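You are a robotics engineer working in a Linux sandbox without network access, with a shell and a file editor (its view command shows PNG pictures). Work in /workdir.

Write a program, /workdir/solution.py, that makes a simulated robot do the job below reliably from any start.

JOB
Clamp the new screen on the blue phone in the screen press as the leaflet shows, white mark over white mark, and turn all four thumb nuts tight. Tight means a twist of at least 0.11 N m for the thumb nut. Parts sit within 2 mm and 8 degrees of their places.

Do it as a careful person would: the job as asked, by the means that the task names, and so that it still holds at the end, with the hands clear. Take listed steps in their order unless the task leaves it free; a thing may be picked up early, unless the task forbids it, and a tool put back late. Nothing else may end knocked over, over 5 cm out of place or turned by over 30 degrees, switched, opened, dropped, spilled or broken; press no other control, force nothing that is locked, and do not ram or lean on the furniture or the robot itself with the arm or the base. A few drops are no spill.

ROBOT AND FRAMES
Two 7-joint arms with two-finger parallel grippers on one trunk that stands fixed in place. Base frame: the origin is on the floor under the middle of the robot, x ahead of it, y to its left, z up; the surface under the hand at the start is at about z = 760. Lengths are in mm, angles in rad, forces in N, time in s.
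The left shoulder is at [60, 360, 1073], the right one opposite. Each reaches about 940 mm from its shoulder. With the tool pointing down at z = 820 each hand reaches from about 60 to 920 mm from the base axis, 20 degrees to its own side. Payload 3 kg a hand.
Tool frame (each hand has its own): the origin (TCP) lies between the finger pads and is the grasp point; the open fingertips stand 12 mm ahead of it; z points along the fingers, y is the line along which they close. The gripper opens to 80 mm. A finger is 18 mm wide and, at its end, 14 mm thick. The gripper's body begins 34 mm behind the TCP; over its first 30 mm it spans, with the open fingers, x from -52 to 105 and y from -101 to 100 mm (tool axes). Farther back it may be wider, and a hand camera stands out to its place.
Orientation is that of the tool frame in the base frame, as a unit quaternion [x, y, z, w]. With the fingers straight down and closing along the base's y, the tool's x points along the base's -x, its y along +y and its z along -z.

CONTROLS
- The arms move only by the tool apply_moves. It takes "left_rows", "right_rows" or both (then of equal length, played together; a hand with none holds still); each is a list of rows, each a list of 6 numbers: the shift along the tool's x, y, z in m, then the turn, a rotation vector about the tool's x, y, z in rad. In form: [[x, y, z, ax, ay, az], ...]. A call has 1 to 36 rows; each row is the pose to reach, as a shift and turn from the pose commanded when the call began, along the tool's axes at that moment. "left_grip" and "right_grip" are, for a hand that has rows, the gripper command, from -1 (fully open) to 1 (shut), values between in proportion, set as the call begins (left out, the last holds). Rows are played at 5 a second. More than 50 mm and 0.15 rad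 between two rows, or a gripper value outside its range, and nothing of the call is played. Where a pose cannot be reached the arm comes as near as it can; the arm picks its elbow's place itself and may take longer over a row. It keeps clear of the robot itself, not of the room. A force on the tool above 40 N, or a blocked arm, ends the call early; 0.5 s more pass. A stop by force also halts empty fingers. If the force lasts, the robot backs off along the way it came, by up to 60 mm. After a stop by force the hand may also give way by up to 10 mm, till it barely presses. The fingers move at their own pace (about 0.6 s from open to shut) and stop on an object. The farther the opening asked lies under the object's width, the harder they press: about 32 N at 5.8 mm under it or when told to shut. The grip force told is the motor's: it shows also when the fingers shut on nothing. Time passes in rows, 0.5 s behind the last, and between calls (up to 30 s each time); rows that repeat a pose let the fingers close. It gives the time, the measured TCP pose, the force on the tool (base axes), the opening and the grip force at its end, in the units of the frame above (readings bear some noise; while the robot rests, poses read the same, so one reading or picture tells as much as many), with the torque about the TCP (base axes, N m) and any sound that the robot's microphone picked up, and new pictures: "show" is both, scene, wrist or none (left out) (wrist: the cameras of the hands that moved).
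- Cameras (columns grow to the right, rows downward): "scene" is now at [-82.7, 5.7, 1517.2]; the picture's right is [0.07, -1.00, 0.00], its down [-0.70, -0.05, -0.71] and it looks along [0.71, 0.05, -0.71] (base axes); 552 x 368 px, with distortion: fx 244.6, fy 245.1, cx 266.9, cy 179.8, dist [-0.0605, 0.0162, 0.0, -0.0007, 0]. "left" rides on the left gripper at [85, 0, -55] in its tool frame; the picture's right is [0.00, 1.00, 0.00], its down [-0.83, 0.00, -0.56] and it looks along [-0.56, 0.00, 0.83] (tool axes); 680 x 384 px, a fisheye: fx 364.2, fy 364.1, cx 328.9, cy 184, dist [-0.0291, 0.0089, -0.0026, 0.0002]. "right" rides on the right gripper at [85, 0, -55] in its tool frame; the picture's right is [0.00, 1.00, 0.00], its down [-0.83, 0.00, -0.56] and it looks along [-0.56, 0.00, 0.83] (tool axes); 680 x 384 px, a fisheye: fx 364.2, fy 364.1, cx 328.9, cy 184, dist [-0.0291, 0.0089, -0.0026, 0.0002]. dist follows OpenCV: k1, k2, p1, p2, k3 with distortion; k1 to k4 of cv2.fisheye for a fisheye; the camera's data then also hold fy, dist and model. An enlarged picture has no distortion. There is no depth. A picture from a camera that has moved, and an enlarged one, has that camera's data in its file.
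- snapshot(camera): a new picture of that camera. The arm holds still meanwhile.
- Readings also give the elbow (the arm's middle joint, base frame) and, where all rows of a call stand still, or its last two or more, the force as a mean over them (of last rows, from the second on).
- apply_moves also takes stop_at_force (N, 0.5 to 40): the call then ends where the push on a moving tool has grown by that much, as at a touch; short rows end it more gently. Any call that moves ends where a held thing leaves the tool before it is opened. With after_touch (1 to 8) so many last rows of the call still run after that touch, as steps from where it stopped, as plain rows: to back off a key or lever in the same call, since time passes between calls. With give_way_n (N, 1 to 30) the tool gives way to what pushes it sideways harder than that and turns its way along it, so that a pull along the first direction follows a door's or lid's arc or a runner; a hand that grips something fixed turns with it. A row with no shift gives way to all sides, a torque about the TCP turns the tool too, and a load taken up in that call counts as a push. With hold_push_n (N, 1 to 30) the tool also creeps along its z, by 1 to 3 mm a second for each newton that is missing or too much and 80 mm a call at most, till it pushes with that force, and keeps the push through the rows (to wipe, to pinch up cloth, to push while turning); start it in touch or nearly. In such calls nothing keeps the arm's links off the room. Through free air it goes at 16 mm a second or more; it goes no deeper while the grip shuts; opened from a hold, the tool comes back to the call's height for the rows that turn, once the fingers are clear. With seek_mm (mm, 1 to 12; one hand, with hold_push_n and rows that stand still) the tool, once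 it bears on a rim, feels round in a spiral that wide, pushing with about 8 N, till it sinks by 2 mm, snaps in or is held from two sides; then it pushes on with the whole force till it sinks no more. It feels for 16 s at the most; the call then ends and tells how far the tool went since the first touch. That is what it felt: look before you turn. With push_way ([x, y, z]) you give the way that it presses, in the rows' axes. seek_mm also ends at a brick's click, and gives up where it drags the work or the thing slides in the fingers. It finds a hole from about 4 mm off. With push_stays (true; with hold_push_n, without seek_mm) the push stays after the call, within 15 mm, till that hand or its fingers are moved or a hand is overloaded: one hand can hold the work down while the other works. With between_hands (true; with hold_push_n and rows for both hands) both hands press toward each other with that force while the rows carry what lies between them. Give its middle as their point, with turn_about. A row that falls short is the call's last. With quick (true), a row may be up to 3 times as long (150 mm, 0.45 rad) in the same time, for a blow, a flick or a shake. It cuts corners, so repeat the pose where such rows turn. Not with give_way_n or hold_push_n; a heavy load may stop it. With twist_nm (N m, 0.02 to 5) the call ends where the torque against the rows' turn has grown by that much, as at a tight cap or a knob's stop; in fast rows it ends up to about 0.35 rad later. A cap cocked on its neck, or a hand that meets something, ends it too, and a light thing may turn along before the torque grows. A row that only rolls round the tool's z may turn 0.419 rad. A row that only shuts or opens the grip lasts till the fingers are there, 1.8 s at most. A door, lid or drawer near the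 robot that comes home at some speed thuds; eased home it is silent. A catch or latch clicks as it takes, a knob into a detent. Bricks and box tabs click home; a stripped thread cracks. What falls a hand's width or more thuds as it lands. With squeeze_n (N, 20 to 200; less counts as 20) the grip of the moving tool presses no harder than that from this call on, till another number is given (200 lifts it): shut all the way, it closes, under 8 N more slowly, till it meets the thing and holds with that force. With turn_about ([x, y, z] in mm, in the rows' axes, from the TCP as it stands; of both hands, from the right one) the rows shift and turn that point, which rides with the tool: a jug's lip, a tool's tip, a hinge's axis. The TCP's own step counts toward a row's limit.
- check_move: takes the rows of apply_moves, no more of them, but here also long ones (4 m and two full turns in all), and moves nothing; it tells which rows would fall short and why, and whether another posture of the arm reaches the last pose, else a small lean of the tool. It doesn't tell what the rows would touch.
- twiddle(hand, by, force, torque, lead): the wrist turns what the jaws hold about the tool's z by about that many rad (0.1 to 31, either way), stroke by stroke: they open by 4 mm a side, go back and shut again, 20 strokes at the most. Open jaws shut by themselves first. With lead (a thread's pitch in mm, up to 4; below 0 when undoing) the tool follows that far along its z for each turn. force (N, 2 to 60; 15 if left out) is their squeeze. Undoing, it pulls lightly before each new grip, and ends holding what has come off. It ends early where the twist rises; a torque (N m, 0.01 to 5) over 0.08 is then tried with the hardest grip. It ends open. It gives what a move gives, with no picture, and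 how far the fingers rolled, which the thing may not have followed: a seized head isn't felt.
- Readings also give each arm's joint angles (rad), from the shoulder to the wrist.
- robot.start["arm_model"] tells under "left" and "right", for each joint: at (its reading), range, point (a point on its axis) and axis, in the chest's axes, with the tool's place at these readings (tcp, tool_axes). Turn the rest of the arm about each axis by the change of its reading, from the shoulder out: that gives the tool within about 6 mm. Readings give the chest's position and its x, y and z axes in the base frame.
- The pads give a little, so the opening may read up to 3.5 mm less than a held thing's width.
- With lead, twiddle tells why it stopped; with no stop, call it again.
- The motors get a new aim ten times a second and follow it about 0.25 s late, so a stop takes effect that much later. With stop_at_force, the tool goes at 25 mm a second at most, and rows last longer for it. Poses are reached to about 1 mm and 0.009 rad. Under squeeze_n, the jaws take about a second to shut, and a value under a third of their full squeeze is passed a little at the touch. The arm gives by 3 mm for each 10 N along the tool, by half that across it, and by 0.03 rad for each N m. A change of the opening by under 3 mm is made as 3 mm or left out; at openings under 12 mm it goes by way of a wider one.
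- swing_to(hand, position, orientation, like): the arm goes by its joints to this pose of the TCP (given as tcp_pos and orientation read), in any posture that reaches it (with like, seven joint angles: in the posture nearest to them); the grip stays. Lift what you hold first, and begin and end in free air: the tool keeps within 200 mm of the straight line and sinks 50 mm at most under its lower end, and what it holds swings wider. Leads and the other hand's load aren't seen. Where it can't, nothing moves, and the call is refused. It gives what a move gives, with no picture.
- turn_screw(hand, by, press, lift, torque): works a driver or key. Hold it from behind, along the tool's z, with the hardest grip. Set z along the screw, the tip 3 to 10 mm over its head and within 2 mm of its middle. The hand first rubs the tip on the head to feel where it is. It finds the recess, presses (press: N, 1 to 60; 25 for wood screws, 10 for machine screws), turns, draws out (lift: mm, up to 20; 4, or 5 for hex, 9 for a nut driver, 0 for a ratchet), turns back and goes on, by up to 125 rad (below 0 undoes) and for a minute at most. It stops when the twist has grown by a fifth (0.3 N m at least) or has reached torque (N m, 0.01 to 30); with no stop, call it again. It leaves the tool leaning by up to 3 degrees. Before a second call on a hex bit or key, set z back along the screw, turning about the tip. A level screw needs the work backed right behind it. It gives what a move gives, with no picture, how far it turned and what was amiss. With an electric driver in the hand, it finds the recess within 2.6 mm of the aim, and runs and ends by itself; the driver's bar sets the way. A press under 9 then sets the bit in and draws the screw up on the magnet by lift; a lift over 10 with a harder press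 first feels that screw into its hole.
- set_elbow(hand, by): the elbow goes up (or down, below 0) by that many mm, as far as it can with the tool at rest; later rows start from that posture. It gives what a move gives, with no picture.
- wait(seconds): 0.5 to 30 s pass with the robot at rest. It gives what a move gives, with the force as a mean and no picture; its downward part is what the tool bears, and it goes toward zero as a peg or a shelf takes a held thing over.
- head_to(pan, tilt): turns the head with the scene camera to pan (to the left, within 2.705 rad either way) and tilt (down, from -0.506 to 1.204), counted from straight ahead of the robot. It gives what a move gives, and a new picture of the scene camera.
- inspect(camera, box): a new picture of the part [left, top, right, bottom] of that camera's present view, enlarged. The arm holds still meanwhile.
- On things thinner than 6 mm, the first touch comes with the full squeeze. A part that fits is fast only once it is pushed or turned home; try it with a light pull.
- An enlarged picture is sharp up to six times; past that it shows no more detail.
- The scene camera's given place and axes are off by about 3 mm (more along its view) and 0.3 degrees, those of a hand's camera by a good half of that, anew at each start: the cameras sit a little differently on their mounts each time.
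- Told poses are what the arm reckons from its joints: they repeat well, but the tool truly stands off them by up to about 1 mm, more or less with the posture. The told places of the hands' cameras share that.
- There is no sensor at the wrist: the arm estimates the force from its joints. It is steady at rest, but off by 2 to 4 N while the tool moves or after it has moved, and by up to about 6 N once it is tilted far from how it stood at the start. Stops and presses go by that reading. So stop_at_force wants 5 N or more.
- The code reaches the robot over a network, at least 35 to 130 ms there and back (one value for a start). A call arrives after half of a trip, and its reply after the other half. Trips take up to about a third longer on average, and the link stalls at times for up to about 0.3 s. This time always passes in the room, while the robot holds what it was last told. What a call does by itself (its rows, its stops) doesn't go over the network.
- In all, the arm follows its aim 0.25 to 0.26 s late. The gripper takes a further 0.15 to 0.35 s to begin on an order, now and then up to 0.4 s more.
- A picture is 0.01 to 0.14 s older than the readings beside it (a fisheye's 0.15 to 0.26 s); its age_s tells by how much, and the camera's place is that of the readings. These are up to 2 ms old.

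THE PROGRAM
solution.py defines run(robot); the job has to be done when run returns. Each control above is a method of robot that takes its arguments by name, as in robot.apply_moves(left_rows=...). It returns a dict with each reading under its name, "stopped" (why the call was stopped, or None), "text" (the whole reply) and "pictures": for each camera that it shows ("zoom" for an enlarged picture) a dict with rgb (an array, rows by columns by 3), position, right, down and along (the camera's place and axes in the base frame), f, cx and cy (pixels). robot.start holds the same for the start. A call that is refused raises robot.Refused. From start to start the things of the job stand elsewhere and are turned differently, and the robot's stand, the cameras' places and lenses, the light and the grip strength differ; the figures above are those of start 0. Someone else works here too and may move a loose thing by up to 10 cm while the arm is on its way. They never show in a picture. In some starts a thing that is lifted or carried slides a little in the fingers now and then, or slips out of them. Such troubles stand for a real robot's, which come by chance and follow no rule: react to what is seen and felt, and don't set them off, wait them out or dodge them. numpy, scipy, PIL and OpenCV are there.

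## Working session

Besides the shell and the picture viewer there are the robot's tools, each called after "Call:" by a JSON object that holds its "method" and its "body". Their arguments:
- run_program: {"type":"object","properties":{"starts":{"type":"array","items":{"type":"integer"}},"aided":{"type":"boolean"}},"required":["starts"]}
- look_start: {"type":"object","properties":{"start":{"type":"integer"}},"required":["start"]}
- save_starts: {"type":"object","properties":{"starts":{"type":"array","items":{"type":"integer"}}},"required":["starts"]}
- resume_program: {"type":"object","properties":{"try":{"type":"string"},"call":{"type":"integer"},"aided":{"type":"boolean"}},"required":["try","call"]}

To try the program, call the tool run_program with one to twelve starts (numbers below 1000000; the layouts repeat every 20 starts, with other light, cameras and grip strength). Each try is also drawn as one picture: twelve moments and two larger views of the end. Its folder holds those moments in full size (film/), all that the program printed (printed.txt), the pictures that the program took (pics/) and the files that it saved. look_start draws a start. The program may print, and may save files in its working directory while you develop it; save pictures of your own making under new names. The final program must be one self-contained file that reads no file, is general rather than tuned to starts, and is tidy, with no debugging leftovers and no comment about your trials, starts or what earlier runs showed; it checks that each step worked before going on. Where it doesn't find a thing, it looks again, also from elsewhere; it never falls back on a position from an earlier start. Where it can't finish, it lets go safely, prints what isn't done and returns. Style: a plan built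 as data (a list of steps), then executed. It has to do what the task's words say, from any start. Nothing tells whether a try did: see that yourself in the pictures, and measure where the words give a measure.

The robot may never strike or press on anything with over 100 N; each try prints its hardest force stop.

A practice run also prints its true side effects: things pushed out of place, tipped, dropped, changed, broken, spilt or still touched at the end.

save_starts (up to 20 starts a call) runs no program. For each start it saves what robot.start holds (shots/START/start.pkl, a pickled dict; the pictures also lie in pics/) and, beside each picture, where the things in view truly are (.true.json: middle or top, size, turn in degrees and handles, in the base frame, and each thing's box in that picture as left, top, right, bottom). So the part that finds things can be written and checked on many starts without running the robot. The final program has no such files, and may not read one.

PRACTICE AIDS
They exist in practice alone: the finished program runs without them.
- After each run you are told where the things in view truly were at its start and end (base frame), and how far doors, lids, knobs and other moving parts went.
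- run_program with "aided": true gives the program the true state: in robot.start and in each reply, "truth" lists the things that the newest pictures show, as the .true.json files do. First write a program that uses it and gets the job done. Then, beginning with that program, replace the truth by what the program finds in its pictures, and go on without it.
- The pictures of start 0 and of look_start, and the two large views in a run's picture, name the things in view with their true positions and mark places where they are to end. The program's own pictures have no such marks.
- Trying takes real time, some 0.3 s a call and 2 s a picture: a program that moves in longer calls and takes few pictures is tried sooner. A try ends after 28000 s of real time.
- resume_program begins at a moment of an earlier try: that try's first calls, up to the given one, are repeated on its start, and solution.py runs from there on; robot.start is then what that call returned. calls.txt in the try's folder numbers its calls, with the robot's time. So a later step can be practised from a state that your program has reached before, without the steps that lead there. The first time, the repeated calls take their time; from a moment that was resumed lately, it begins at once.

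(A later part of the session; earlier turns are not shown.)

```bash
cd /workdir && grep -h "^check\|TRUE.*screen \|settled" runs/024_start3*/log.txt | grep -B2 "screen \[" | grep -v "^--" | sed 's/TRUE phone//; s/; press.*//' | cut -c1-150; echo; grep -B3 -A3 "left the tool" runs/024_start37/replies.txt | cut -c1-250;  grep -B3 -A3 "40 N\|above 40\|blocked" runs/024_start36/replies.txt | cut -c1-350; grep -h touch runs/024*/log.txt | tr '\n' ' '; grep -A8 "== 4" runs/024_start33/log.txt | cut -c1-150; grep survey runs/024_start35/log.txt
```

```text
  settled [-0.06 -0.24  0.09 -0.  ] [ 0.5  1.6 -0.6] 
check 0.88 [ 0.04 -0.55  0.74] [-1.1 -0.4 -0.3] -0.17 1.65 #17
        [517.0, -60.0, 792.0] -90.0 0 [787.0, 796.0]; screen [518.0, -60.0, 797.0] -90.0 1 [795.0, 800.0]
  settled [ 0.12  0.28  0.07 -0.  ] [-0.8 -1.1  1. ] 
check 0.68 [1.55 0.14 1.7 ] [ 0.2 -1.3 -0.3] 0.09 3.32 #17
        [617.0, -10.0, 792.0] -90.0 0 [787.0, 796.0]; screen [617.0, -10.0, 797.0] -90.0 1 [794.0, 800.0]
  settled [-0.31 -0.02 -0.01  0.  ] [ 0.7 -1.5  0.6] 
check 0.82 [0.38 0.61 0.87] [ 0.3 -0.3 -0.1] 0.44 1.3 #23
        [617.0, -10.0, 792.0] -90.0 0 [787.0, 796.0]; screen [617.0, -10.0, 797.0] -90.0 1 [795.0, 800.0]
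  settled [-0.15 -0.12 -0.19  0.  ] [1.1 1.  2.2] 
check 0.84 [ 0.58 -0.12  2.25] [ 0.2 -0.8  0. ] 1.18 3.32 #19
        [567.0, -60.0, 792.0] -90.0 0 [787.0, 796.0]; screen [567.0, -60.0, 797.0] -90.0 0 [796.0, 799.0]
  settled [-0.2  -0.05  0.07 -0.  ] [ 0.7 -0.2  0.8] 
check 0.7 [-0.16  0.97  0.78] [ 1.  -0.6  0.1] -0.37 1.92 #19
        [667.0, -10.0, 792.0] -90.0 0 [787.0, 796.0]; screen [667.0, -10.0, 797.0] -89.0 1 [794.0, 800.0]
  settled [-0.23  0.68 -0.1   0.  ] [-2.2 -1.5  2.8] 
check 0.84 [ 0.75 -0.22  1.85] [-0.4 -1.   0.1] 0.55 3.16 #17
        [667.0, 90.0, 792.0] -90.0 0 [787.0, 796.0]; screen [667.0, 90.0, 798.0] -90.0 1 [795.0, 800.0]
  settled [-0.14  0.27  0.19  0.  ] [-0.1 -0.6 -0.5] 
check 0.92 [0.37 0.28 0.66] [ 0.9 -0.6  0.1] -0.4 1.72 #17
        [617.0, 90.0, 792.0] -90.0 0 [787.0, 796.0]; screen [617.0, 91.0, 797.0] -90.0 1 [794.0, 800.0]
  settled [-0.08 -0.3   0.37  0.  ] [-0.2  0.9  0.9] 
check 0.71 [0.13 0.39 1.  ] [-0.2 -0.2 -0.1] 0.75 1.25 #17
        [667.0, 40.0, 792.0] -90.0 0 [787.0, 796.0]; screen [667.0, 40.0, 797.0] -90.0 0 [796.0, 799.0]

98 apply_moves {'left_rows': (2, array([ 0., -0.,  0.,  0.,  0.,  0.])), 'squeeze_n': 20, 'left_grip': 1.0} 125.3 [469.1 184.8 786.5] [ 0.2  0.1 -0.2] 54.2 [-0.05  0.37  0.37  2.53 -0.42  0.3  -0.86] 
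99 wait {'seconds': 0.5} 126.4 
100 apply_moves {'left_rows': (2, array([  0.,  -0., -50.,  -0.,  -0.,  -0.]))} 127.3 [469.6 185.4 835.9] [-0.1  1.4 -3.2] 54.2 [-0.16  0.22  0.52  2.57 -0.25  0.41 -0.99] 
101 apply_moves {'left_rows': (10, array([-196.28,  145.94,  -25.38,   -0.01,   -0.  ,   -0.  ]))} 130.1 [616.9 -10.1 859.3] [-1.1  2.4 -1.4] 49.8 [ 0.17  0.69  0.47  1.72 -0.4   0.84 -0.74] stopped in row 10 (left hand): the held thing left the tool
102 apply_moves {'left_rows': (15, array([ 450.9 , -235.97, -189.97,   -0.01,   -0.  ,   -1.57]))} 133.7 [ 379.4  439.6 1050.3] [-0.2 -0.1 -0.2] 0.0 [-0.41 -0.69  0.15  2.76  0.12  1.07 -0.34] 
103 head_to {'pan': 0, 'tilt': 0.9} 134.8 
104 inspect {'camera': 'scene', 'box': [318, 171, 487, 273]} None 
17 wait {'seconds': 0.5} 26.7 
18 inspect {'camera': 'right', 'box': [108, 25, 527, 286]} None 
19 apply_moves {'right_rows': (11, array([-12.48,  -0.16,  72.03,   0.  ,  -0.  ,   1.43]))} 30.1 [667.   90.  834.3] [ 0.1 -1.4 -0.4] 0.0 [ 0.36  1.    0.42  1.22 -0.42  1.01 -0.74] 
20 apply_moves {'right_rows': (24, array([ 0.,  0., 65.,  0.,  0.,  0.])), 'stop_at_force': 6} 33.2 [666.9  90.3 794.2] [ 1.  -0.4  0. ] 9.2 [ 0.37  1.07  0.41  1.19 -0.43  0.96 -0.74] stops so far: 1, the hardest at 40 N | stopped in row 13 (right hand): the force on the tool passed its limit at 40 N (the readings are from after the stop); the com
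21 apply_moves {'right_rows': (1, array([0., 0., 2., 0., 0., 0.]))} 34.0 [667.3  90.3 794. ] [ 0.3 -1.1  3.6] 0.3 [ 0.37  1.07  0.41  1.19 -0.43  0.96 -0.74] stops so far: 1, the hardest at 40 N
22 wait {'seconds': 0.5} 35.1 stops so far: 1, the hardest at 40 N
23 apply_moves {'right_rows': (2, array([  0.,   0., -50.,  -0.,  -0.,   0.]))} 36.1 [666.8  90.3 842. ] [ 0.  -1.6  0. ] 0.0 [ 0.36  0.98  0.42  1.22 -0.41  1.02 -0.75] stops so far: 1, the hardest at 40 N
24 apply_moves {'right_rows': (18, array([ 529.89,  287.58, -207.6 ,   -0.  ,    0.  ,    1.57]))} 40.7 [ 379.3 -440.  1049.2] [ 1.4 -0.2 -0.4] 0.0 [-0.35 -0.68  0.1   2.76  0.07  1.06 -0.3 ] stops so far: 1, the hardest at 40 N
25 apply_moves {'left_rows': (12, array([-275.02, -349.59,  144.  ,    0.  ,    0.  ,   -0.  ])), 'left_grip': 1.0} 43.7 [655.1  90.1 906.3] [-1.9 -0.3  2. ] 0.0 [ 0.29  0.51  0.15  1.79 -0.1   0.85  0.49] stops so far: 1, the hardest at 40 N
26 wait {'seconds': 0.5} 44.8 stops so far: 1, the hardest at 40 N
27 inspect {'camera': 'left', 'box': [116, 47, 541, 269]} None 
28 apply_moves {'left_rows': (12, array([-11.87,  12.05,  -0.04,   0.  ,  -0.  ,   1.57])), 'left_grip': 1.0} 48.2 [667.4 102.3 905.6] [-2.5  1.5  0.2] 0.0 [ 0.04  0.56  0.41  1.76 -0.29  0.87 -0.99] stops so far: 1, the hardest at 40 N
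29 wait {'seconds': 0.5} 49.3 stops so far: 1, the hardest at 40 N
30 inspect {'camera': 'left', 'box': [169, 0, 486, 305]} None 
31 apply_moves {'left_rows': (11, array([-10.34,  11.78,  -0.11,  -0.  ,  -0.  ,   1.43])), 'left_grip': 1.0} 52.5 [678.9  92.8 905.8] [-2.1 -0.8  0.5] 0.0 [-0.13  0.67  0.64  1.69 -0.48  0.94 -2.31] stops so far: 1, the hardest at 40 N
32 wait {'seconds': 0.5} 53.6 stops so far: 1, the hardest at 40 N
33 inspect {'camera': 'left', 'box': [131, 25, 548, 284]} None 
34 apply_moves {'left_rows': (11, array([ -11.14, -197.84,   16.09,    0.  ,   -0.  ,   -1.42])), 'left_grip': -0.7149999999999999} 57.8 [639.6 286.7 889.6] [-3.3 -1.1  1.4] 68.7 [-0.26  0.39  0.39  2.09 -0.23  0.7  -1.29] stops so far: 1, the hardest at 40 N
35 wait {'seconds': 0.5} 58.9 stops so far: 1, the hardest at 40 N
36 inspect {'camera': 'left', 'box': [301, 0, 608, 315]} None 
37 check_move {'left_rows': (2, array([ -0.52,  50.09, 104.99,  -0.09,  -0.  ,  -0.  ]))} None every row is in reach
38 apply_moves {'left_rows': (2, array([-0.53, 45.47, 55.2 , -0.09, -0.  , -0.  ])), 'left_grip': -0.7149999999999999} 60.9 [685.6 285.1 834.3] [-2.7  0.  -0.3] 68.7 [-0.19  0.58  0.31  1.97 -0.34  0.55 -1.22] stops so far: 1, the hardest at 40 N
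39 wait {'seconds': 0.5} 62.0 stops so far: 1, the hardest at 40 N
40 inspect {'camera': 'left', 'box': [180, 0, 478, 344]} None 
41 check_move {'left_rows': (2, array([ 0.11,  0.04, 50.26, -0.01, -0.  ,  0.  ]))} None every row is in reach
42 apply_moves {'left_rows': (1, array([ 0.19, -0.19, 10.26, -0.01, -0.  ,  0.  ])), 'left_grip': -0.7149999999999999} 63.3 [686.7 285.2 824.7] [-3.6 -1.5  0.2] 68.7 [-0.18  0.6   0.3   1.96 -0.35  0.53 -1.21] stops so far: 1, the hardest at 40 N
43 apply_moves {'left_rows': (12, array([ 0.,  0., 40.,  0.,  0.,  0.])), 'stop_at_force': 6} 66.3 [690.3 285.5 784.6] [-1.4 -0.6  0.7] 68.7 [-0.16  0.69  0.27  1.93 -0.38  0.47 -1.19] stops so far: 1, the hardest at 40 N
44 apply_moves {'left_rows': (2, array([ 0.,  0.,  0., -0.,  0.,  0.])), 'squeeze_n': 20, 'left_grip': 1.0} 68.2 [690.2 285.5 784.5] [-1.6 -0.7  0.9] 58.1 [-0.16  0.69  0.27  1.93 -0.38  0.47 -1.19] stops so far: 1, the hardest at 40 N
45 wait {'seconds': 0.5} 69.3 stops so far: 1, the hardest at 40 N
46 apply_moves {'left_rows': (2, array([  0.,   0., -50.,  -0.,   0.,   0.]))} 70.3 [684.7 285.9 833.1] [-1.6 -0.5 -1.3] 58.1 [-0.2   0.58  0.31  1.98 -0.34  0.54 -1.22] stops so far: 1, the hardest at 40 N
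47 apply_moves {'left_rows': (8, array([-195.66,  -16.01,  -24.43,    0.01,   -0.  ,   -0.  ]))} 72.7 [666.5  89.4 857.5] [-1.8 -0.1  0.8] 58.1 [ 0.09  0.62  0.36  1.82 -0.38  0.68 -0.91] stops so far: 1, the hardest at 40 N
48 apply_moves {'left_rows': (7, array([ 0.08, -2.77, 30.88, -0.  , -0.  , -0.  ])), 'stop_at_force': 6} 74.7 [666.7  90.6 826.3] [-1.7  0.6 -0.9] 58.1 [ 0.11  0.68  0.33  1.81 -0.41  0.63 -0.88] stops so far: 1, the hardest at 40 N
49 wait {'seconds': 0.5} 75.8 stops so far: 1, the hardest at 40 N
50 inspect {'camera': 'left', 'box': [99, 17, 548, 384]} None 
51 inspect {'camera': 'left', 'box': [17, 0, 615, 384]} None 
52 apply_moves {'left_rows': (1, array([-0.15, -0.55,  0.5 , -0.  , -0.  ,  0.  ]))} 77.2 [666.2  90.3 826.3] [-1.6  0.8  0. ] 58.1 [ 0.11  0.68  0.33  1.81 -0.41  0.63 -0.88] stops so far: 1, the hardest at 40 N
53 apply_moves {'left_rows': (10, array([ 0.08, -2.41, 26.79,  0.  , -0.  ,  0.  ])), 'stop_at_force': 6} 79.8 [666.3  90.2 799.2] [-1.8 -0.1  0.6] 58.1 [ 0.13  0.73  0.3   1.8  -0.43  0.58 -0.86] stops so far: 1, the hardest at 40 N
54 apply_moves {'left_rows': (2, array([ 0.,  0.,  0.,  0., -0., -0.])), 'squeeze_n': 20, 'left_grip': -0.6649999999999998} 81.2 [666.3  90.2 799.3] [-1.8 -0.2  1.3] 67.0 [ 0.13  0.73  0.3   1.8  -0.43  0.58 -0.86] stops so far: 1, the hardest at 40 N
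55 wait {'seconds': 0.5} 82.3 stops so far: 1, the hardest at 40 N
56 apply_moves {'left_rows': (2, array([  0.,  -0., -50.,  -0.,  -0.,  -0.]))} 83.3 [661.1  90.1 847.8] [-1.8 -0.3 -0.5] 67.0 [ 0.1   0.63  0.35  1.84 -0.39  0.65 -0.89] stops so far: 1, the hardest at 40 N
57 wait {'seconds': 0.5} 84.4 stops so far: 1, the hardest at 40 N
58 inspect {'camera': 'left', 'box': [137, 0, 519, 359]} None 
59 apply_moves {'left_rows': (8, array([ 195.42, -107.13,  -52.32,    0.09,    0.  ,    0.  ])), 'left_grip': -0.72} 86.9 [549.5 286.9 889.6] [-1.6 -1.5 -0.1] 67.0 [-0.28  0.16  0.42  2.42 -0.11  0.58 -1.35] stops so far: 1, the hardest at 40 N
60 wait {'seconds': 0.5} 88.0 stops so far: 1, the hardest at 40 N
61 inspect {'camera': 'left', 'box': [307, 0, 604, 321]} None 
62 check_move {'left_rows': (2, array([ -0.15,  55.25, 109.95,  -0.  ,   0.  ,  -0.  ]))} None every row is in reach
63 apply_moves {'left_rows': (3, array([-0.21, 55.14, 59.95, -0.  ,  0.  , -0.  ])), 'left_grip': -0.72} 90.9 [605.5 285.1 829.6] [-1.3 -0.9  2.1] 67.0 [-0.22  0.44  0.33  2.21 -0.27  0.54 -1.25] stops so far: 1, the hardest at 40 N
64 wait {'seconds': 0.5} 92.0 stops so far: 1, the hardest at 40 N
65 inspect {'camera': 'left', 'box': [173, 0, 481, 342]} None 
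66 check_move {'left_rows': (2, array([ 0.02,  0.06, 50.05, -0.  , -0.  ,  0.  ]))} None every row is in reach
67 apply_moves {'left_rows': (1, array([ 0.12, -0.07, 10.05, -0.  , -0.  ,  0.  ])), 'left_grip': -0.72} 93.2 [605.3 285.6 819.7] [-2.2 -2.5  1.4] 67.0 [-0.21  0.46  0.32  2.21 -0.29  0.5  -1.24] stops so far: 1, the hardest at 40 N
68 apply_moves {'left_rows': (11, array([ 0.,  0., 40., -0.,  0.,  0.])), 'stop_at_force': 6} 96.0 [605.4 285.6 779.7] [-0.7 -0.3  1. ] 67.0 [-0.17  0.55  0.27  2.19 -0.34  0.43 -1.2 ] stops so far: 1, the hardest at 40 N
69 apply_moves {'left_rows': (2, array([ 0.,  0.,  0., -0.,  0.,  0.])), 'squeeze_n': 20, 'left_grip': 1.0} 97.6 [605.4 285.5 779.7] [-0.7 -0.3  0.9] 58.8 [-0.17  0.55  0.27  2.19 -0.34  0.43 -1.2 ] stops so far: 1, the hardest at 40 N
70 wait {'seconds': 0.5} 98.7 stops so far: 1, the hardest at 40 N
71 apply_moves {'left_rows': (2, array([ -0.,   0., -50.,  -0.,  -0.,   0.]))} 99.7 [604.5 285.5 829.2] [-2.2  1.1  1.1] 58.8 [-0.22  0.43  0.33  2.22 -0.28  0.52 -1.25] stops so far: 1, the hardest at 40 N
72 apply_moves {'left_rows': (9, array([-195.1 ,   62.88,  -28.44,    0.  ,    0.  ,    0.  ]))} 102.3 [666.9  90.4 858.9] [-1.3 -0.2 -0.2] 58.8 [ 0.08  0.65  0.38  1.75 -0.32  0.8  -0.96] stops so far: 1, the hardest at 40 N
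73 apply_moves {'left_rows': (7, array([ 0.01, -0.02, 31.  , -0.  , -0.  ,  0.  ])), 'stop_at_force': 6} 104.3 [667.4  90.2 827.9] [-1.3 -1.   0.9] 58.8 [ 0.1   0.71  0.36  1.74 -0.34  0.75 -0.95] stops so far: 1, the hardest at 40 N
74 wait {'seconds': 0.5} 105.4 stops so far: 1, the hardest at 40 N
75 inspect {'camera': 'left', 'box': [95, 20, 562, 384]} None 
76 inspect {'camera': 'left', 'box': [33, 0, 622, 384]} None 
77 apply_moves {'left_rows': (1, array([ 0.18, -0.2 ,  0.9 , -0.  ,  0.  ,  0.  ]))} 106.7 [667.4  90.5 826.5] [-1.1 -0.6  1. ] 58.8 [ 0.1   0.71  0.35  1.74 -0.34  0.75 -0.95] stops so far: 1, the hardest at 40 N
78 apply_moves {'left_rows': (11, array([ 0.01, -0.03, 28.3 ,  0.  , -0.  ,  0.  ])), 'stop_at_force': 6} 109.5 [667.3  90.2 800.5] [-1.7 -0.4  3.2] 58.8 [ 0.11  0.76  0.34  1.73 -0.36  0.71 -0.94] stops so far: 1, the hardest at 40 N
79 apply_moves {'left_rows': (2, array([ 0.,  0.,  0.,  0., -0.,  0.])), 'squeeze_n': 20, 'left_grip': -0.6699999999999999} 110.7 [667.   90.7 798.5] [-1.9 -0.6  1.1] 66.6 [ 0.11  0.76  0.34  1.73 -0.36  0.7  -0.94] stops so far: 1, the hardest at 40 N
80 wait {'seconds': 0.5} 111.8 stops so far: 1, the hardest at 40 N
81 apply_moves {'left_rows': (2, array([  0.,  -0., -50.,   0.,   0.,  -0.]))} 112.8 [666.1  90.6 847.9] [-1.2 -0.9  0.1] 66.6 [ 0.09  0.67  0.37  1.75 -0.33  0.78 -0.96] stops so far: 1, the hardest at 40 N
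82 wait {'seconds': 0.5} 113.9 stops so far: 1, the hardest at 40 N
83 inspect {'camera': 'left', 'box': [122, 0, 540, 369]} None 
84 apply_moves {'left_rows': (10, array([ 194.98, -203.27,  -41.43,    0.  ,   -0.  ,   -0.  ])), 'left_grip': -0.6225} 116.8 [464.4 287.4 889.8] [-0.2 -1.   1.3] 63.9 [-0.24 -0.06  0.42  2.7   0.06  0.5  -1.44] stops so far: 1, the hardest at 40 N
85 wait {'seconds': 0.5} 117.9 stops so far: 1, the hardest at 40 N
86 inspect {'camera': 'left', 'box': [304, 0, 603, 313]} None 
87 check_move {'left_rows': (2, array([ -0.93,  55.41, 104.29,   0.01,  -0.01,   0.  ]))} None every row is in reach
88 apply_moves {'left_rows': (2, array([-0.64, 55.78, 54.29,  0.01, -0.01,  0.  ])), 'left_grip': -0.6225} 120.0 [520.3 286.  836.3] [-1.4 -1.1 -1.2] 63.9 [-0.23  0.24  0.36  2.5  -0.2   0.43 -1.27] stops so far: 1, the hardest at 40 N
89 wait {'seconds': 0.5} 121.1 stops so far: 1, the hardest at 40 N
90 inspect {'camera': 'left', 'box': [188, 0, 465, 334]} None 
91 check_move {'left_rows': (2, array([ 0.08, -0.56, 49.41, -0.01,  0.01, -0.  ]))} None every row is in reach
92 apply_moves {'left_rows': (1, array([-0.14, -0.78,  9.42, -0.01,  0.01, -0.  ])), 'left_grip': -0.6225} 122.2 [519.4 285.5 826.5] [-0.6  0.   0. ] 63.9 [-0.22  0.27  0.35  2.5  -0.23  0.4  -1.25] stops so far: 1, the hardest at 40 N
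93 apply_moves {'left_rows': (11, array([ 0.,  0., 40.,  0., -0., -0.])), 'stop_at_force': 6} 125.0 [519.6 285.6 786.7] [-2.1  0.3  1.8] 63.9 [-0.17  0.38  0.27  2.48 -0.33  0.31 -1.18] stops so far: 1, the hardest at 40 N
94 apply_moves {'left_rows': (2, array([ 0.,  0.,  0., -0., -0., -0.])), 'squeeze_n': 20, 'left_grip': 1.0} 126.9 [519.5 285.6 786.6] [-2.2  0.1  1.8] 54.1 [-0.17  0.38  0.27  2.48 -0.33  0.31 -1.18] stops so far: 1, the hardest at 40 N
95 wait {'seconds': 0.5} 128.0 stops so far: 1, the hardest at 40 N
96 apply_moves {'left_rows': (2, array([ -0.,   0., -50.,  -0.,  -0.,   0.]))} 129.0 [518.9 285.7 836.2] [-1.5  0.1 -0.8] 54.1 [-0.24  0.24  0.37  2.51 -0.21  0.42 -1.26] stops so far: 1, the hardest at 40 N
97 apply_moves {'left_rows': (10, array([-194.31,  148.43,  -23.58,    0.  ,   -0.  ,   -0.  ]))} 131.6 [667.5  90.1 860.5] [-2.4 -0.3  1.9] 54.1 [ 0.05  0.66  0.41  1.74 -0.34  0.81 -0.95] stops so far: 1, the hardest at 40 N
98 apply_moves {'left_rows': (7, array([ 0.03,  0.14, 31.  , -0.  ,  0.  , -0.  ])), 'stop_at_force': 6} 133.6 [667.8  90.4 828.5] [-1.1 -1.9  1.9] 54.1 [ 0.07  0.72  0.39  1.74 -0.37  0.76 -0.94] stops so far: 1, the hardest at 40 N
99 wait {'seconds': 0.5} 134.7 stops so far: 1, the hardest at 40 N
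< truncated lines 116-368 >
...92} 426.0 [455.2 124.5 818.3] [-1.4 -0.6  0.8] 36.0 [ 0.04  0.29  0.38  2.55 -0.83  0.23  1.18] stops so far: 1, the hardest at 40 N
353 apply_moves {'left_rows': (12, array([ 0.,  0., 40., -0., -0., -0.])), 'stop_at_force': 6} 429.0 [461.3 124.1 778.6] [-2.7 -0.2  1.2] 36.0 [ 0.16  0.42  0.24  2.48 -1.02  0.18  1.34] stops so far: 1, the hardest at 40 N
354 apply_moves {'left_rows': (2, array([ 0., -0.,  0., -0., -0.,  0.])), 'squeeze_n': 20, 'left_grip': 1.0} 430.4 [461.3 124.2 778.5] [-2.5  0.   1.1] 24.5 [ 0.17  0.42  0.23  2.48 -1.01  0.18  1.35] stops so far: 1, the hardest at 40 N
355 wait {'seconds': 0.5} 431.5 stops so far: 1, the hardest at 40 N
356 apply_moves {'left_rows': (2, array([  0.,  -0., -50.,   0.,  -0.,   0.]))} 433.3 [454.  124.5 828.3] [-0.7  0.1  0.2] 24.5 [ 0.03  0.26  0.41  2.57 -0.76  0.24  1.13] stops so far: 1, the hardest at 40 N
357 apply_moves {'left_rows': (10, array([-259.42,   10.79,    5.83,    0.02,    0.16,    0.24]))} 436.6 [710.5 129.5 864.7] [-0.4 -1.1 -0.5] 24.5 [-0.08  0.74  0.5   1.62 -0.42  0.88  0.33] stops so far: 1, the hardest at 40 N
358 wait {'seconds': 0.5} 437.8 stops so far: 1, the hardest at 40 N
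359 inspect {'camera': 'left', 'box': [222, 213, 415, 378]} None 
360 inspect {'camera': 'left', 'box': [0, 0, 469, 288]} None 
361 apply_moves {'left_rows': (1, array([-0.1 ,  0.2 ,  0.33, -0.  , -0.01, -0.  ]))} 439.0 [710.3 129.5 864.4] [-0.6 -1.7 -1.6] 24.5 [-0.07  0.74  0.49  1.63 -0.43  0.87  0.33] stops so far: 1, the hardest at 40 N
362 apply_moves {'left_rows': (7, array([ 0.22,  0.  , 14.3 , -0.  , -0.  , -0.  ])), 'stop_at_force': 6} 441.8 [710.8 130.2 849.7] [-0.7  2.2 -2.7] 23.5 [-0.07  0.76  0.48  1.63 -0.44  0.84  0.33] stops so far: 1, the hardest at 40 N
363 apply_moves {'left_rows': (2, array([-0., -0.,  0.,  0.,  0.,  0.])), 'squeeze_n': 20, 'left_grip': 0.14749999999999996} 442.9 [710.8 129.1 850.9] [-1.1 -0.5 -1.5] 33.7 [-0.07  0.76  0.48  1.63 -0.44  0.84  0.33] stops so far: 1, the hardest at 40 N
364 wait {'seconds': 0.5} 444.0 stops so far: 1, the hardest at 40 N
365 apply_moves {'left_rows': (2, array([  0.,  -0., -50.,   0.,   0.,  -0.]))} 445.0 [709.2 129.1 900.8] [-0.6 -1.2 -0.4] 33.7 [-0.1   0.69  0.53  1.63 -0.41  0.92  0.32] stops so far: 1, the hardest at 40 N
366 wait {'seconds': 0.5} 446.1 stops so far: 1, the hardest at 40 N
367 inspect {'camera': 'left', 'box': [193, 84, 442, 315]} None 
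368 apply_moves {'left_rows': (8, array([ 140.77, -258.76,    8.1 ,   -0.  ,    0.02,    0.01])), 'left_grip': 0.09749999999999992} 449.1 [507.6 -84.6 890.3] [-2.4 -2.3 -0.5] 36.7 [ 0.21  0.57  0.62  1.89 -0.45  0.82  0.81] stops so far: 1, the hardest at 40 N
369 wait {'seconds': 0.5} 450.2 stops so far: 1, the hardest at 40 N
370 inspect {'camera': 'left', 'box': [320, 31, 546, 267]} None 
371 check_move {'left_rows': (2, array([  1.61,  54.28, 106.66,  -0.  ,  -0.01,  -0.06]))} None every row is in reach
372 apply_moves {'left_rows': (2, array([ 1.99, 54.08, 56.66, -0.  , -0.01, -0.06])), 'left_grip': 0.09749999999999992} 452.3 [519.5 -32.  833. ] [-1.8 -0.8  1. ] 36.7 [ 0.17  0.6   0.54  1.99 -0.49  0.68  0.83] stops so far: 1, the hardest at 40 N
373 wait {'seconds': 0.5} 453.4 stops so far: 1, the hardest at 40 N
374 inspect {'camera': 'left', 'box': [236, 117, 408, 284]} None 
375 check_move {'left_rows': (2, array([-0.23,  0.2 , 50.78,  0.  , -0.01, -0.  ]))} None every row is in reach
376 apply_moves {'left_rows': (1, array([-0.01,  0.24, 10.78,  0.  , -0.01, -0.  ])), 'left_grip': 0.09749999999999992} 455.3 [519.6 -31.5 822.6] [-1.8 -0.3  0. ] 36.7 [ 0.19  0.62  0.52  2.   -0.52  0.65  0.84] stops so far: 1, the hardest at 40 N
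377 apply_moves {'left_rows': (12, array([ 0., -0., 40.,  0., -0.,  0.])), 'stop_at_force': 6} 458.3 [520.2 -31.7 783.1] [-2.2  0.3  1.1] 36.7 [ 0.24  0.7   0.46  1.97 -0.56  0.59  0.88] stops so far: 1, the hardest at 40 N
378 apply_moves {'left_rows': (2, array([ 0.,  0., -0.,  0., -0., -0.])), 'squeeze_n': 20, 'left_grip': 1.0} 459.7 [520.3 -31.6 783. ] [-1.9  0.5  0.7] 24.1 [ 0.24  0.7   0.46  1.97 -0.56  0.59  0.88] stops so far: 1, the hardest at 40 N
379 wait {'seconds': 0.5} 460.8 stops so far: 1, the hardest at 40 N
380 apply_moves {'left_rows': (2, array([  0.,   0., -50.,   0.,   0.,  -0.]))} 461.8 [518.9 -31.4 832.3] [-1.4 -0.4 -0.6] 24.1 [ 0.17  0.6   0.55  2.   -0.52  0.67  0.85] stops so far: 1, the hardest at 40 N
381 apply_moves {'left_rows': (7, array([-85.43, 101.56, -29.15,  -0.  ,   0.01,   0.07]))} 463.8 [623.5  51.  863.4] [-2.6  0.2  0.1] 24.1 [ 0.01  0.63  0.53  1.84 -0.44  0.79  0.52] stops so far: 1, the hardest at 40 N
382 wait {'seconds': 0.5} 464.9 stops so far: 1, the hardest at 40 N
383 inspect {'camera': 'left', 'box': [222, 215, 415, 380]} None 
384 inspect {'camera': 'left', 'box': [191, 88, 643, 372]} None 
385 apply_moves {'left_rows': (1, array([-0.84, -0.38,  0.69,  0.  , -0.01, -0.  ]))} 466.1 [624.4  50.2 863.2] [-2.7 -0.2 -0.6] 24.1 [ 0.02  0.63  0.53  1.84 -0.44  0.79  0.52] stops so far: 1, the hardest at 40 N
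386 apply_moves {'left_rows': (7, array([ 0.12, -0.05, 14.3 , -0.  ,  0.  , -0.  ])), 'stop_at_force': 6} 468.5 [623.9  50.4 848.7] [-1.3  0.2  0.9] 23.5 [ 0.03  0.65  0.52  1.84 -0.46  0.77  0.53] stops so far: 1, the hardest at 40 N | stopped in row 7 (left hand): the force on the tool changed by as much as was asked; the commanded pose now lies 
387 apply_moves {'left_rows': (2, array([ 0.,  0.,  0.,  0.,  0., -0.])), 'squeeze_n': 20, 'left_grip': 0.14749999999999996} 469.7 [623.9  50.5 848.6] [-1.4  0.1  0.8] 33.7 [ 0.03  0.65  0.52  1.84 -0.46  0.77  0.53] stops so far: 1, the hardest at 40 N
388 wait {'seconds': 0.5} 470.8 stops so far: 1, the hardest at 40 N
389 apply_moves {'left_rows': (2, array([  0.,   0., -50.,   0.,   0.,  -0.]))} 471.8 [622.8  50.4 898.9] [-1.7 -1.8  0.5] 33.7 [-0.    0.56  0.56  1.84 -0.39  0.84  0.49] stops so far: 1, the hardest at 40 N
390 wait {'seconds': 0.5} 472.9 stops so far: 1, the hardest at 40 N
391 inspect {'camera': 'left', 'box': [189, 89, 439, 321]} None 
392 apply_moves {'left_rows': (4, array([  50.5 , -111.44,    8.18,    0.  ,    0.  ,   -0.  ])), 'left_grip': 0.09749999999999992} 475.1 [545.5 -44.4 889.1] [-2.5 -1.9 -0.3] 36.7 [ 0.17  0.56  0.57  1.89 -0.41  0.81  0.7 ] stops so far: 1, the hardest at 40 N
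393 wait {'seconds': 0.5} 476.2 stops so far: 1, the hardest at 40 N
394 inspect {'camera': 'left', 'box': [318, 30, 548, 270]} None 
395 check_move {'left_rows': (2, array([ -0.05,  55.52, 106.75,  -0.  ,  -0.01,   0.  ]))} None every row is in reach
396 apply_moves {'left_rows': (2, array([ 0.49, 55.31, 56.75, -0.  , -0.01,  0.  ])), 'left_grip': 0.09749999999999992} 479.1 [560.5  10.1 832.7] [-2.5  0.3 -0.2] 36.7 [ 0.1   0.61  0.52  1.97 -0.5   0.67  0.67] stops so far: 1, the hardest at 40 N
397 wait {'seconds': 0.5} 480.2 stops so far: 1, the hardest at 40 N
398 inspect {'camera': 'left', 'box': [232, 116, 406, 284]} None 
399 check_move {'left_rows': (2, array([ 0.17, -0.18, 50.  ,  0.  ,  0.  ,  0.  ]))} None every row is in reach
400 apply_moves {'left_rows': (1, array([ 0.16, -0.02, 10.  ,  0.  ,  0.  ,  0.  ])), 'left_grip': 0.09749999999999992} 481.9 [560.5   9.9 822.6] [-2.6  0.6  0.2] 36.7 [ 0.11  0.63  0.51  1.97 -0.51  0.65  0.68] stops so far: 1, the hardest at 40 N
401 apply_moves {'left_rows': (12, array([ 0.,  0., 40., -0., -0.,  0.])), 'stop_at_force': 6} 484.9 [561.2   9.6 782.1] [-2.4  1.1  0.3] 36.7 [ 0.15  0.71  0.45  1.94 -0.56  0.6   0.71] stops so far: 1, the hardest at 40 N
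402 apply_moves {'left_rows': (2, array([ 0.,  0.,  0., -0., -0., -0.])), 'squeeze_n': 20, 'left_grip': 1.0} 486.3 [561.2   9.6 783.1] [-1.9  1.   2. ] 24.1 [ 0.15  0.71  0.46  1.94 -0.55  0.6   0.71] stops so far: 1, the hardest at 40 N
403 wait {'seconds': 0.5} 487.4 stops so far: 1, the hardest at 40 N
404 apply_moves {'left_rows': (2, array([ -0.,  -0., -50.,   0.,  -0.,  -0.]))} 488.4 [559.9  10.3 832. ] [-2.5  0.  -1.8] 24.1 [ 0.11  0.61  0.51  1.98 -0.48  0.67  0.67] stops so far: 1, the hardest at 40 N
405 apply_moves {'left_rows': (7, array([-135.2 ,   78.45,  -28.15,   -0.  ,    0.01,    0.  ]))} 491.2 [709.8  49.2 862.7] [-2.  -0.3  0.4] 24.1 [ 0.07  0.84  0.48  1.46 -0.44  0.95  0.41] stops so far: 1, the hardest at 40 N
406 wait {'seconds': 0.5} 492.3 stops so far: 1, the hardest at 40 N
407 inspect {'camera': 'left', 'box': [220, 212, 415, 379]} None 
408 inspect {'camera': 'left', 'box': [78, 0, 647, 280]} None 
409 apply_moves {'left_rows': (1, array([-0.67,  0.43,  0.38,  0.  , -0.01,  0.  ]))} 493.7 [710.8  49.3 862.4] [-1.8 -0.8  0.9] 24.1 [ 0.08  0.84  0.48  1.46 -0.45  0.94  0.41] stops so far: 1, the hardest at 40 N
410 apply_moves {'left_rows': (7, array([ 0.2,  0. , 14.3, -0. , -0. , -0. ])), 'stop_at_force': 6} 495.9 [710.7  50.1 848.8] [-3.2  0.6  1.8] 23.5 [ 0.08  0.85  0.47  1.46 -0.45  0.92  0.42] stops so far: 1, the hardest at 40 N | stopped in row 7 (left hand): the force on the tool changed by as much as was asked; the commanded pose now lies on the
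411 apply_moves {'left_rows': (2, array([ 0., -0.,  0., -0., -0., -0.])), 'squeeze_n': 20, 'left_grip': 0.14749999999999996} 497.3 [710.7  50.1 848.8] [-3.1  0.1  1.7] 33.7 [ 0.08  0.86  0.47  1.46 -0.45  0.92  0.42] stops so far: 1, the hardest at 40 N
412 wait {'seconds': 0.5} 498.4 stops so far: 1, the hardest at 40 N
413 apply_moves {'left_rows': (2, array([  0.,  -0., -50.,  -0.,  -0.,  -0.]))} 499.6 [709.7  50.1 899.3] [-2.3 -0.4 -1.3] 33.7 [ 0.07  0.78  0.49  1.47 -0.41  0.99  0.4 ] stops so far: 1, the hardest at 40 N
414 wait {'seconds': 0.5} 500.7 stops so far: 1, the hardest at 40 N
415 inspect {'camera': 'left', 'box': [188, 84, 441, 318]} None 
416 apply_moves {'left_rows': (8, array([ 139.36, -247.68,    5.64,    0.  ,    0.02,   -0.01])), 'left_grip': 0.09749999999999992} 504.4 [ 510.4 -151.   891.9] [-1.9 -0.3  0.8] 36.7 [ 0.37  0.69  0.56  1.66 -0.44  0.92  0.84] stops so far: 1, the hardest at 40 N
417 wait {'seconds': 0.5} 505.5 stops so far: 1, the hardest at 40 N
418 inspect {'camera': 'left', 'box': [317, 29, 542, 265]} None 
419 check_move {'left_rows': (2, array([  1.86,  54.56, 107.14,  -0.01,  -0.01,   0.1 ]))} None every row is in reach
420 apply_moves {'left_rows': (2, array([ 2.48, 54.26, 57.15, -0.01, -0.01,  0.1 ])), 'left_grip': 0.09749999999999992} 507.5 [521.7 -98.9 834.9] [-2.3  0.4  0.3] 36.7 [ 0.3   0.7   0.53  1.8  -0.5   0.76  0.73] stops so far: 1, the hardest at 40 N
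421 wait {'seconds': 0.5} 508.6 stops so far: 1, the hardest at 40 N
422 inspect {'camera': 'left', 'box': [236, 115, 407, 281]} None 
423 check_move {'left_rows': (2, array([ 0.26, -0.19, 49.86,  0.  ,  0.01,  0.  ]))} None every row is in reach
424 apply_moves {'left_rows': (1, array([0.01, 0.01, 9.87, 0.  , 0.01, 0.  ])), 'left_grip': 0.09749999999999992} 510.2 [522.2 -98.3 824.2] [-1.9  0.5  1. ] 36.7 [ 0.3   0.73  0.52  1.79 -0.51  0.75  0.73] stops so far: 1, the hardest at 40 N
425 apply_moves {'left_rows': (11, array([-0.,  0., 40., -0., -0.,  0.])), 'stop_at_force': 6} 513.0 [522.3 -98.3 784. ] [-2.2 -0.5 -0.4] 36.7 [ 0.34  0.81  0.47  1.77 -0.54  0.69  0.75] stops so far: 1, the hardest at 40 N
426 apply_moves {'left_rows': (2, array([-0., -0.,  0.,  0., -0.,  0.])), 'squeeze_n': 20, 'left_grip': 1.0} 514.4 [522.3 -98.3 784. ] [-2.2 -0.5 -0.7] 24.5 [ 0.34  0.81  0.47  1.77 -0.54  0.69  0.75] stops so far: 1, the hardest at 40 N
427 wait {'seconds': 0.5} 515.5 stops so far: 1, the hardest at 40 N
428 apply_moves {'left_rows': (2, array([  0.,  -0., -50.,   0.,   0.,   0.]))} 516.5 [521.7 -98.3 834.8] [-0.5 -0.9  0.3] 24.5 [ 0.29  0.71  0.54  1.8  -0.51  0.77  0.73] stops so far: 1, the hardest at 40 N
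429 apply_moves {'left_rows': (10, array([-15.37, 250.67, -29.61,   0.  ,   0.01,  -0.1 ]))} 519.3 [624.8 131.8 863. ] [-1.4 -0.3 -1. ] 24.5 [-0.11  0.53  0.51  1.98 -0.38  0.72  0.37] stops so far: 1, the hardest at 40 N
430 wait {'seconds': 0.5} 520.4 stops so far: 1, the hardest at 40 N
431 inspect {'camera': 'left', 'box': [223, 213, 416, 379]} None 
432 inspect {'camera': 'left', 'box': [61, 118, 463, 375]} None 
433 apply_moves {'left_rows': (1, array([-0.2 , -1.15, -0.25, -0.  , -0.  , -0.  ]))} 521.6 [624.6 130.3 864.1] [-1.7 -0.4 -1.1] 24.5 [-0.11  0.53  0.51  1.98 -0.38  0.72  0.38] stops so far: 1, the hardest at 40 N
434 apply_moves {'left_rows': (7, array([ 0.02,  0.03, 14.3 ,  0.  , -0.  , -0.  ])), 'stop_at_force': 6} 523.9 [624.6 130.2 850.3] [-1.  1.  1.] 23.5 [-0.09  0.56  0.49  1.98 -0.4   0.7   0.39] stops so far: 1, the hardest at 40 N | stopped in row 7 (left hand): the force on the tool changed by as much as was asked; the commanded pose now lies on 
435 apply_moves {'left_rows': (2, array([ 0., -0.,  0.,  0.,  0.,  0.])), 'squeeze_n': 20, 'left_grip': 0.14749999999999996} 525.3 [624.6 130.2 850.3] [-0.9  1.1  1.1] 33.7 [-0.09  0.56  0.49  1.98 -0.4   0.7   0.39] stops so far: 1, the hardest at 40 N
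436 wait {'seconds': 0.5} 526.4 stops so far: 1, the hardest at 40 N
437 apply_moves {'left_rows': (2, array([  0.,  -0., -50.,   0.,   0.,   0.]))} 527.4 [624.5 129.9 900.1] [-1.2  0.   0. ] 33.7 [-0.13  0.46  0.54  1.98 -0.33  0.78  0.34] stops so far: 1, the hardest at 40 N
438 wait {'seconds': 0.5} 528.5 stops so far: 1, the hardest at 40 N
439 inspect {'camera': 'left', 'box': [189, 84, 440, 317]} None 
440 apply_moves {'left_rows': (11, array([ 316.69,  235.67, -149.74,    0.  ,    0.  ,   -0.26]))} 531.5 [ 380.   440.9 1047.9] [-1.2 -1.9  0.4] 33.7 [-0.47 -0.69  0.21  2.76  0.16  1.06 -0.39] stops so far: 1, the hardest at 40 N
touch 0.0 [-1.  -1.9  5.6]  touch 0.3 [-2.6 -1.6  3.5]  touch -0.1 [-3.3 -0.6  4. ]  touch 0.0 [-1.2 -1.4  4.1]  touch -0.1 [-3.1 -0.1  3.5]  touch 0.1 [-2.1 -0.3  5.1]  touch 0.0 [ 0.2 -1.2  3.7]  touch -0.2 [-1.1 -1.8  4. ]  touch -0.3 [-2.  -0.5  5.6]  touch -0.2 [-1.2 -1.4  4.2]  == 4 lay the phone call 58 clock 81.9 
look1 blue phone left 0.87 [504.58 134.69 767.09] h 90.0 t 0.2 #6
look2 0.46 [504.58 134.7  767.08] h 90.0 t 0.2 #7
Setback: the blue phone has moved.
survey 0.82 0.83 ['plate', 'n pad', 'phone', 'creen', 'p bar', 'p bar', 'b nut', 'b nut', 'b nut', 'b nut', 'asher', 'asher', 'asher'] 
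look1 blue phone left 0.91 [534.16 111.59 766.71] h 90.4 t 0.2 #8
look2 0.95 [533.98 111.68 766.98] h 90.4 t 0.1 #9
grasp [532.93 111.7  783.14  -1.56  -0.    -0.09] 68.8 hold [-0.    1.08 16.15 -3.14 -0.09  0.  ] room 12.0 
gripped 58.5 [-0.7 -1.8  1.2] 
== 0 survey the bench call 0 clock 0.0 
survey 0.81 0.88 ['plate', 'd pad', 'n pad', 'creen', 'creen', 'p bar', 'p bar', 'b nut', 'b nut', 'b nut', 'b nut', 'asher', 'asher', 'asher', 'asher'] 
survey 0.81 0.9 ['plate', 'n pad', 'creen', 'creen', 'p bar', 'p bar', 'b nut', 'b nut', 'b nut', 'b nut', 'asher', 'asher', 'asher', 'asher'] 
survey 0.81 0.9 ['plate', 'creen', 'n pad', 'creen', 'p bar', 'p bar', 'b nut', 'b nut', 'b nut', 'b nut', 'asher', 'asher', 'asher', 'asher'] 
```

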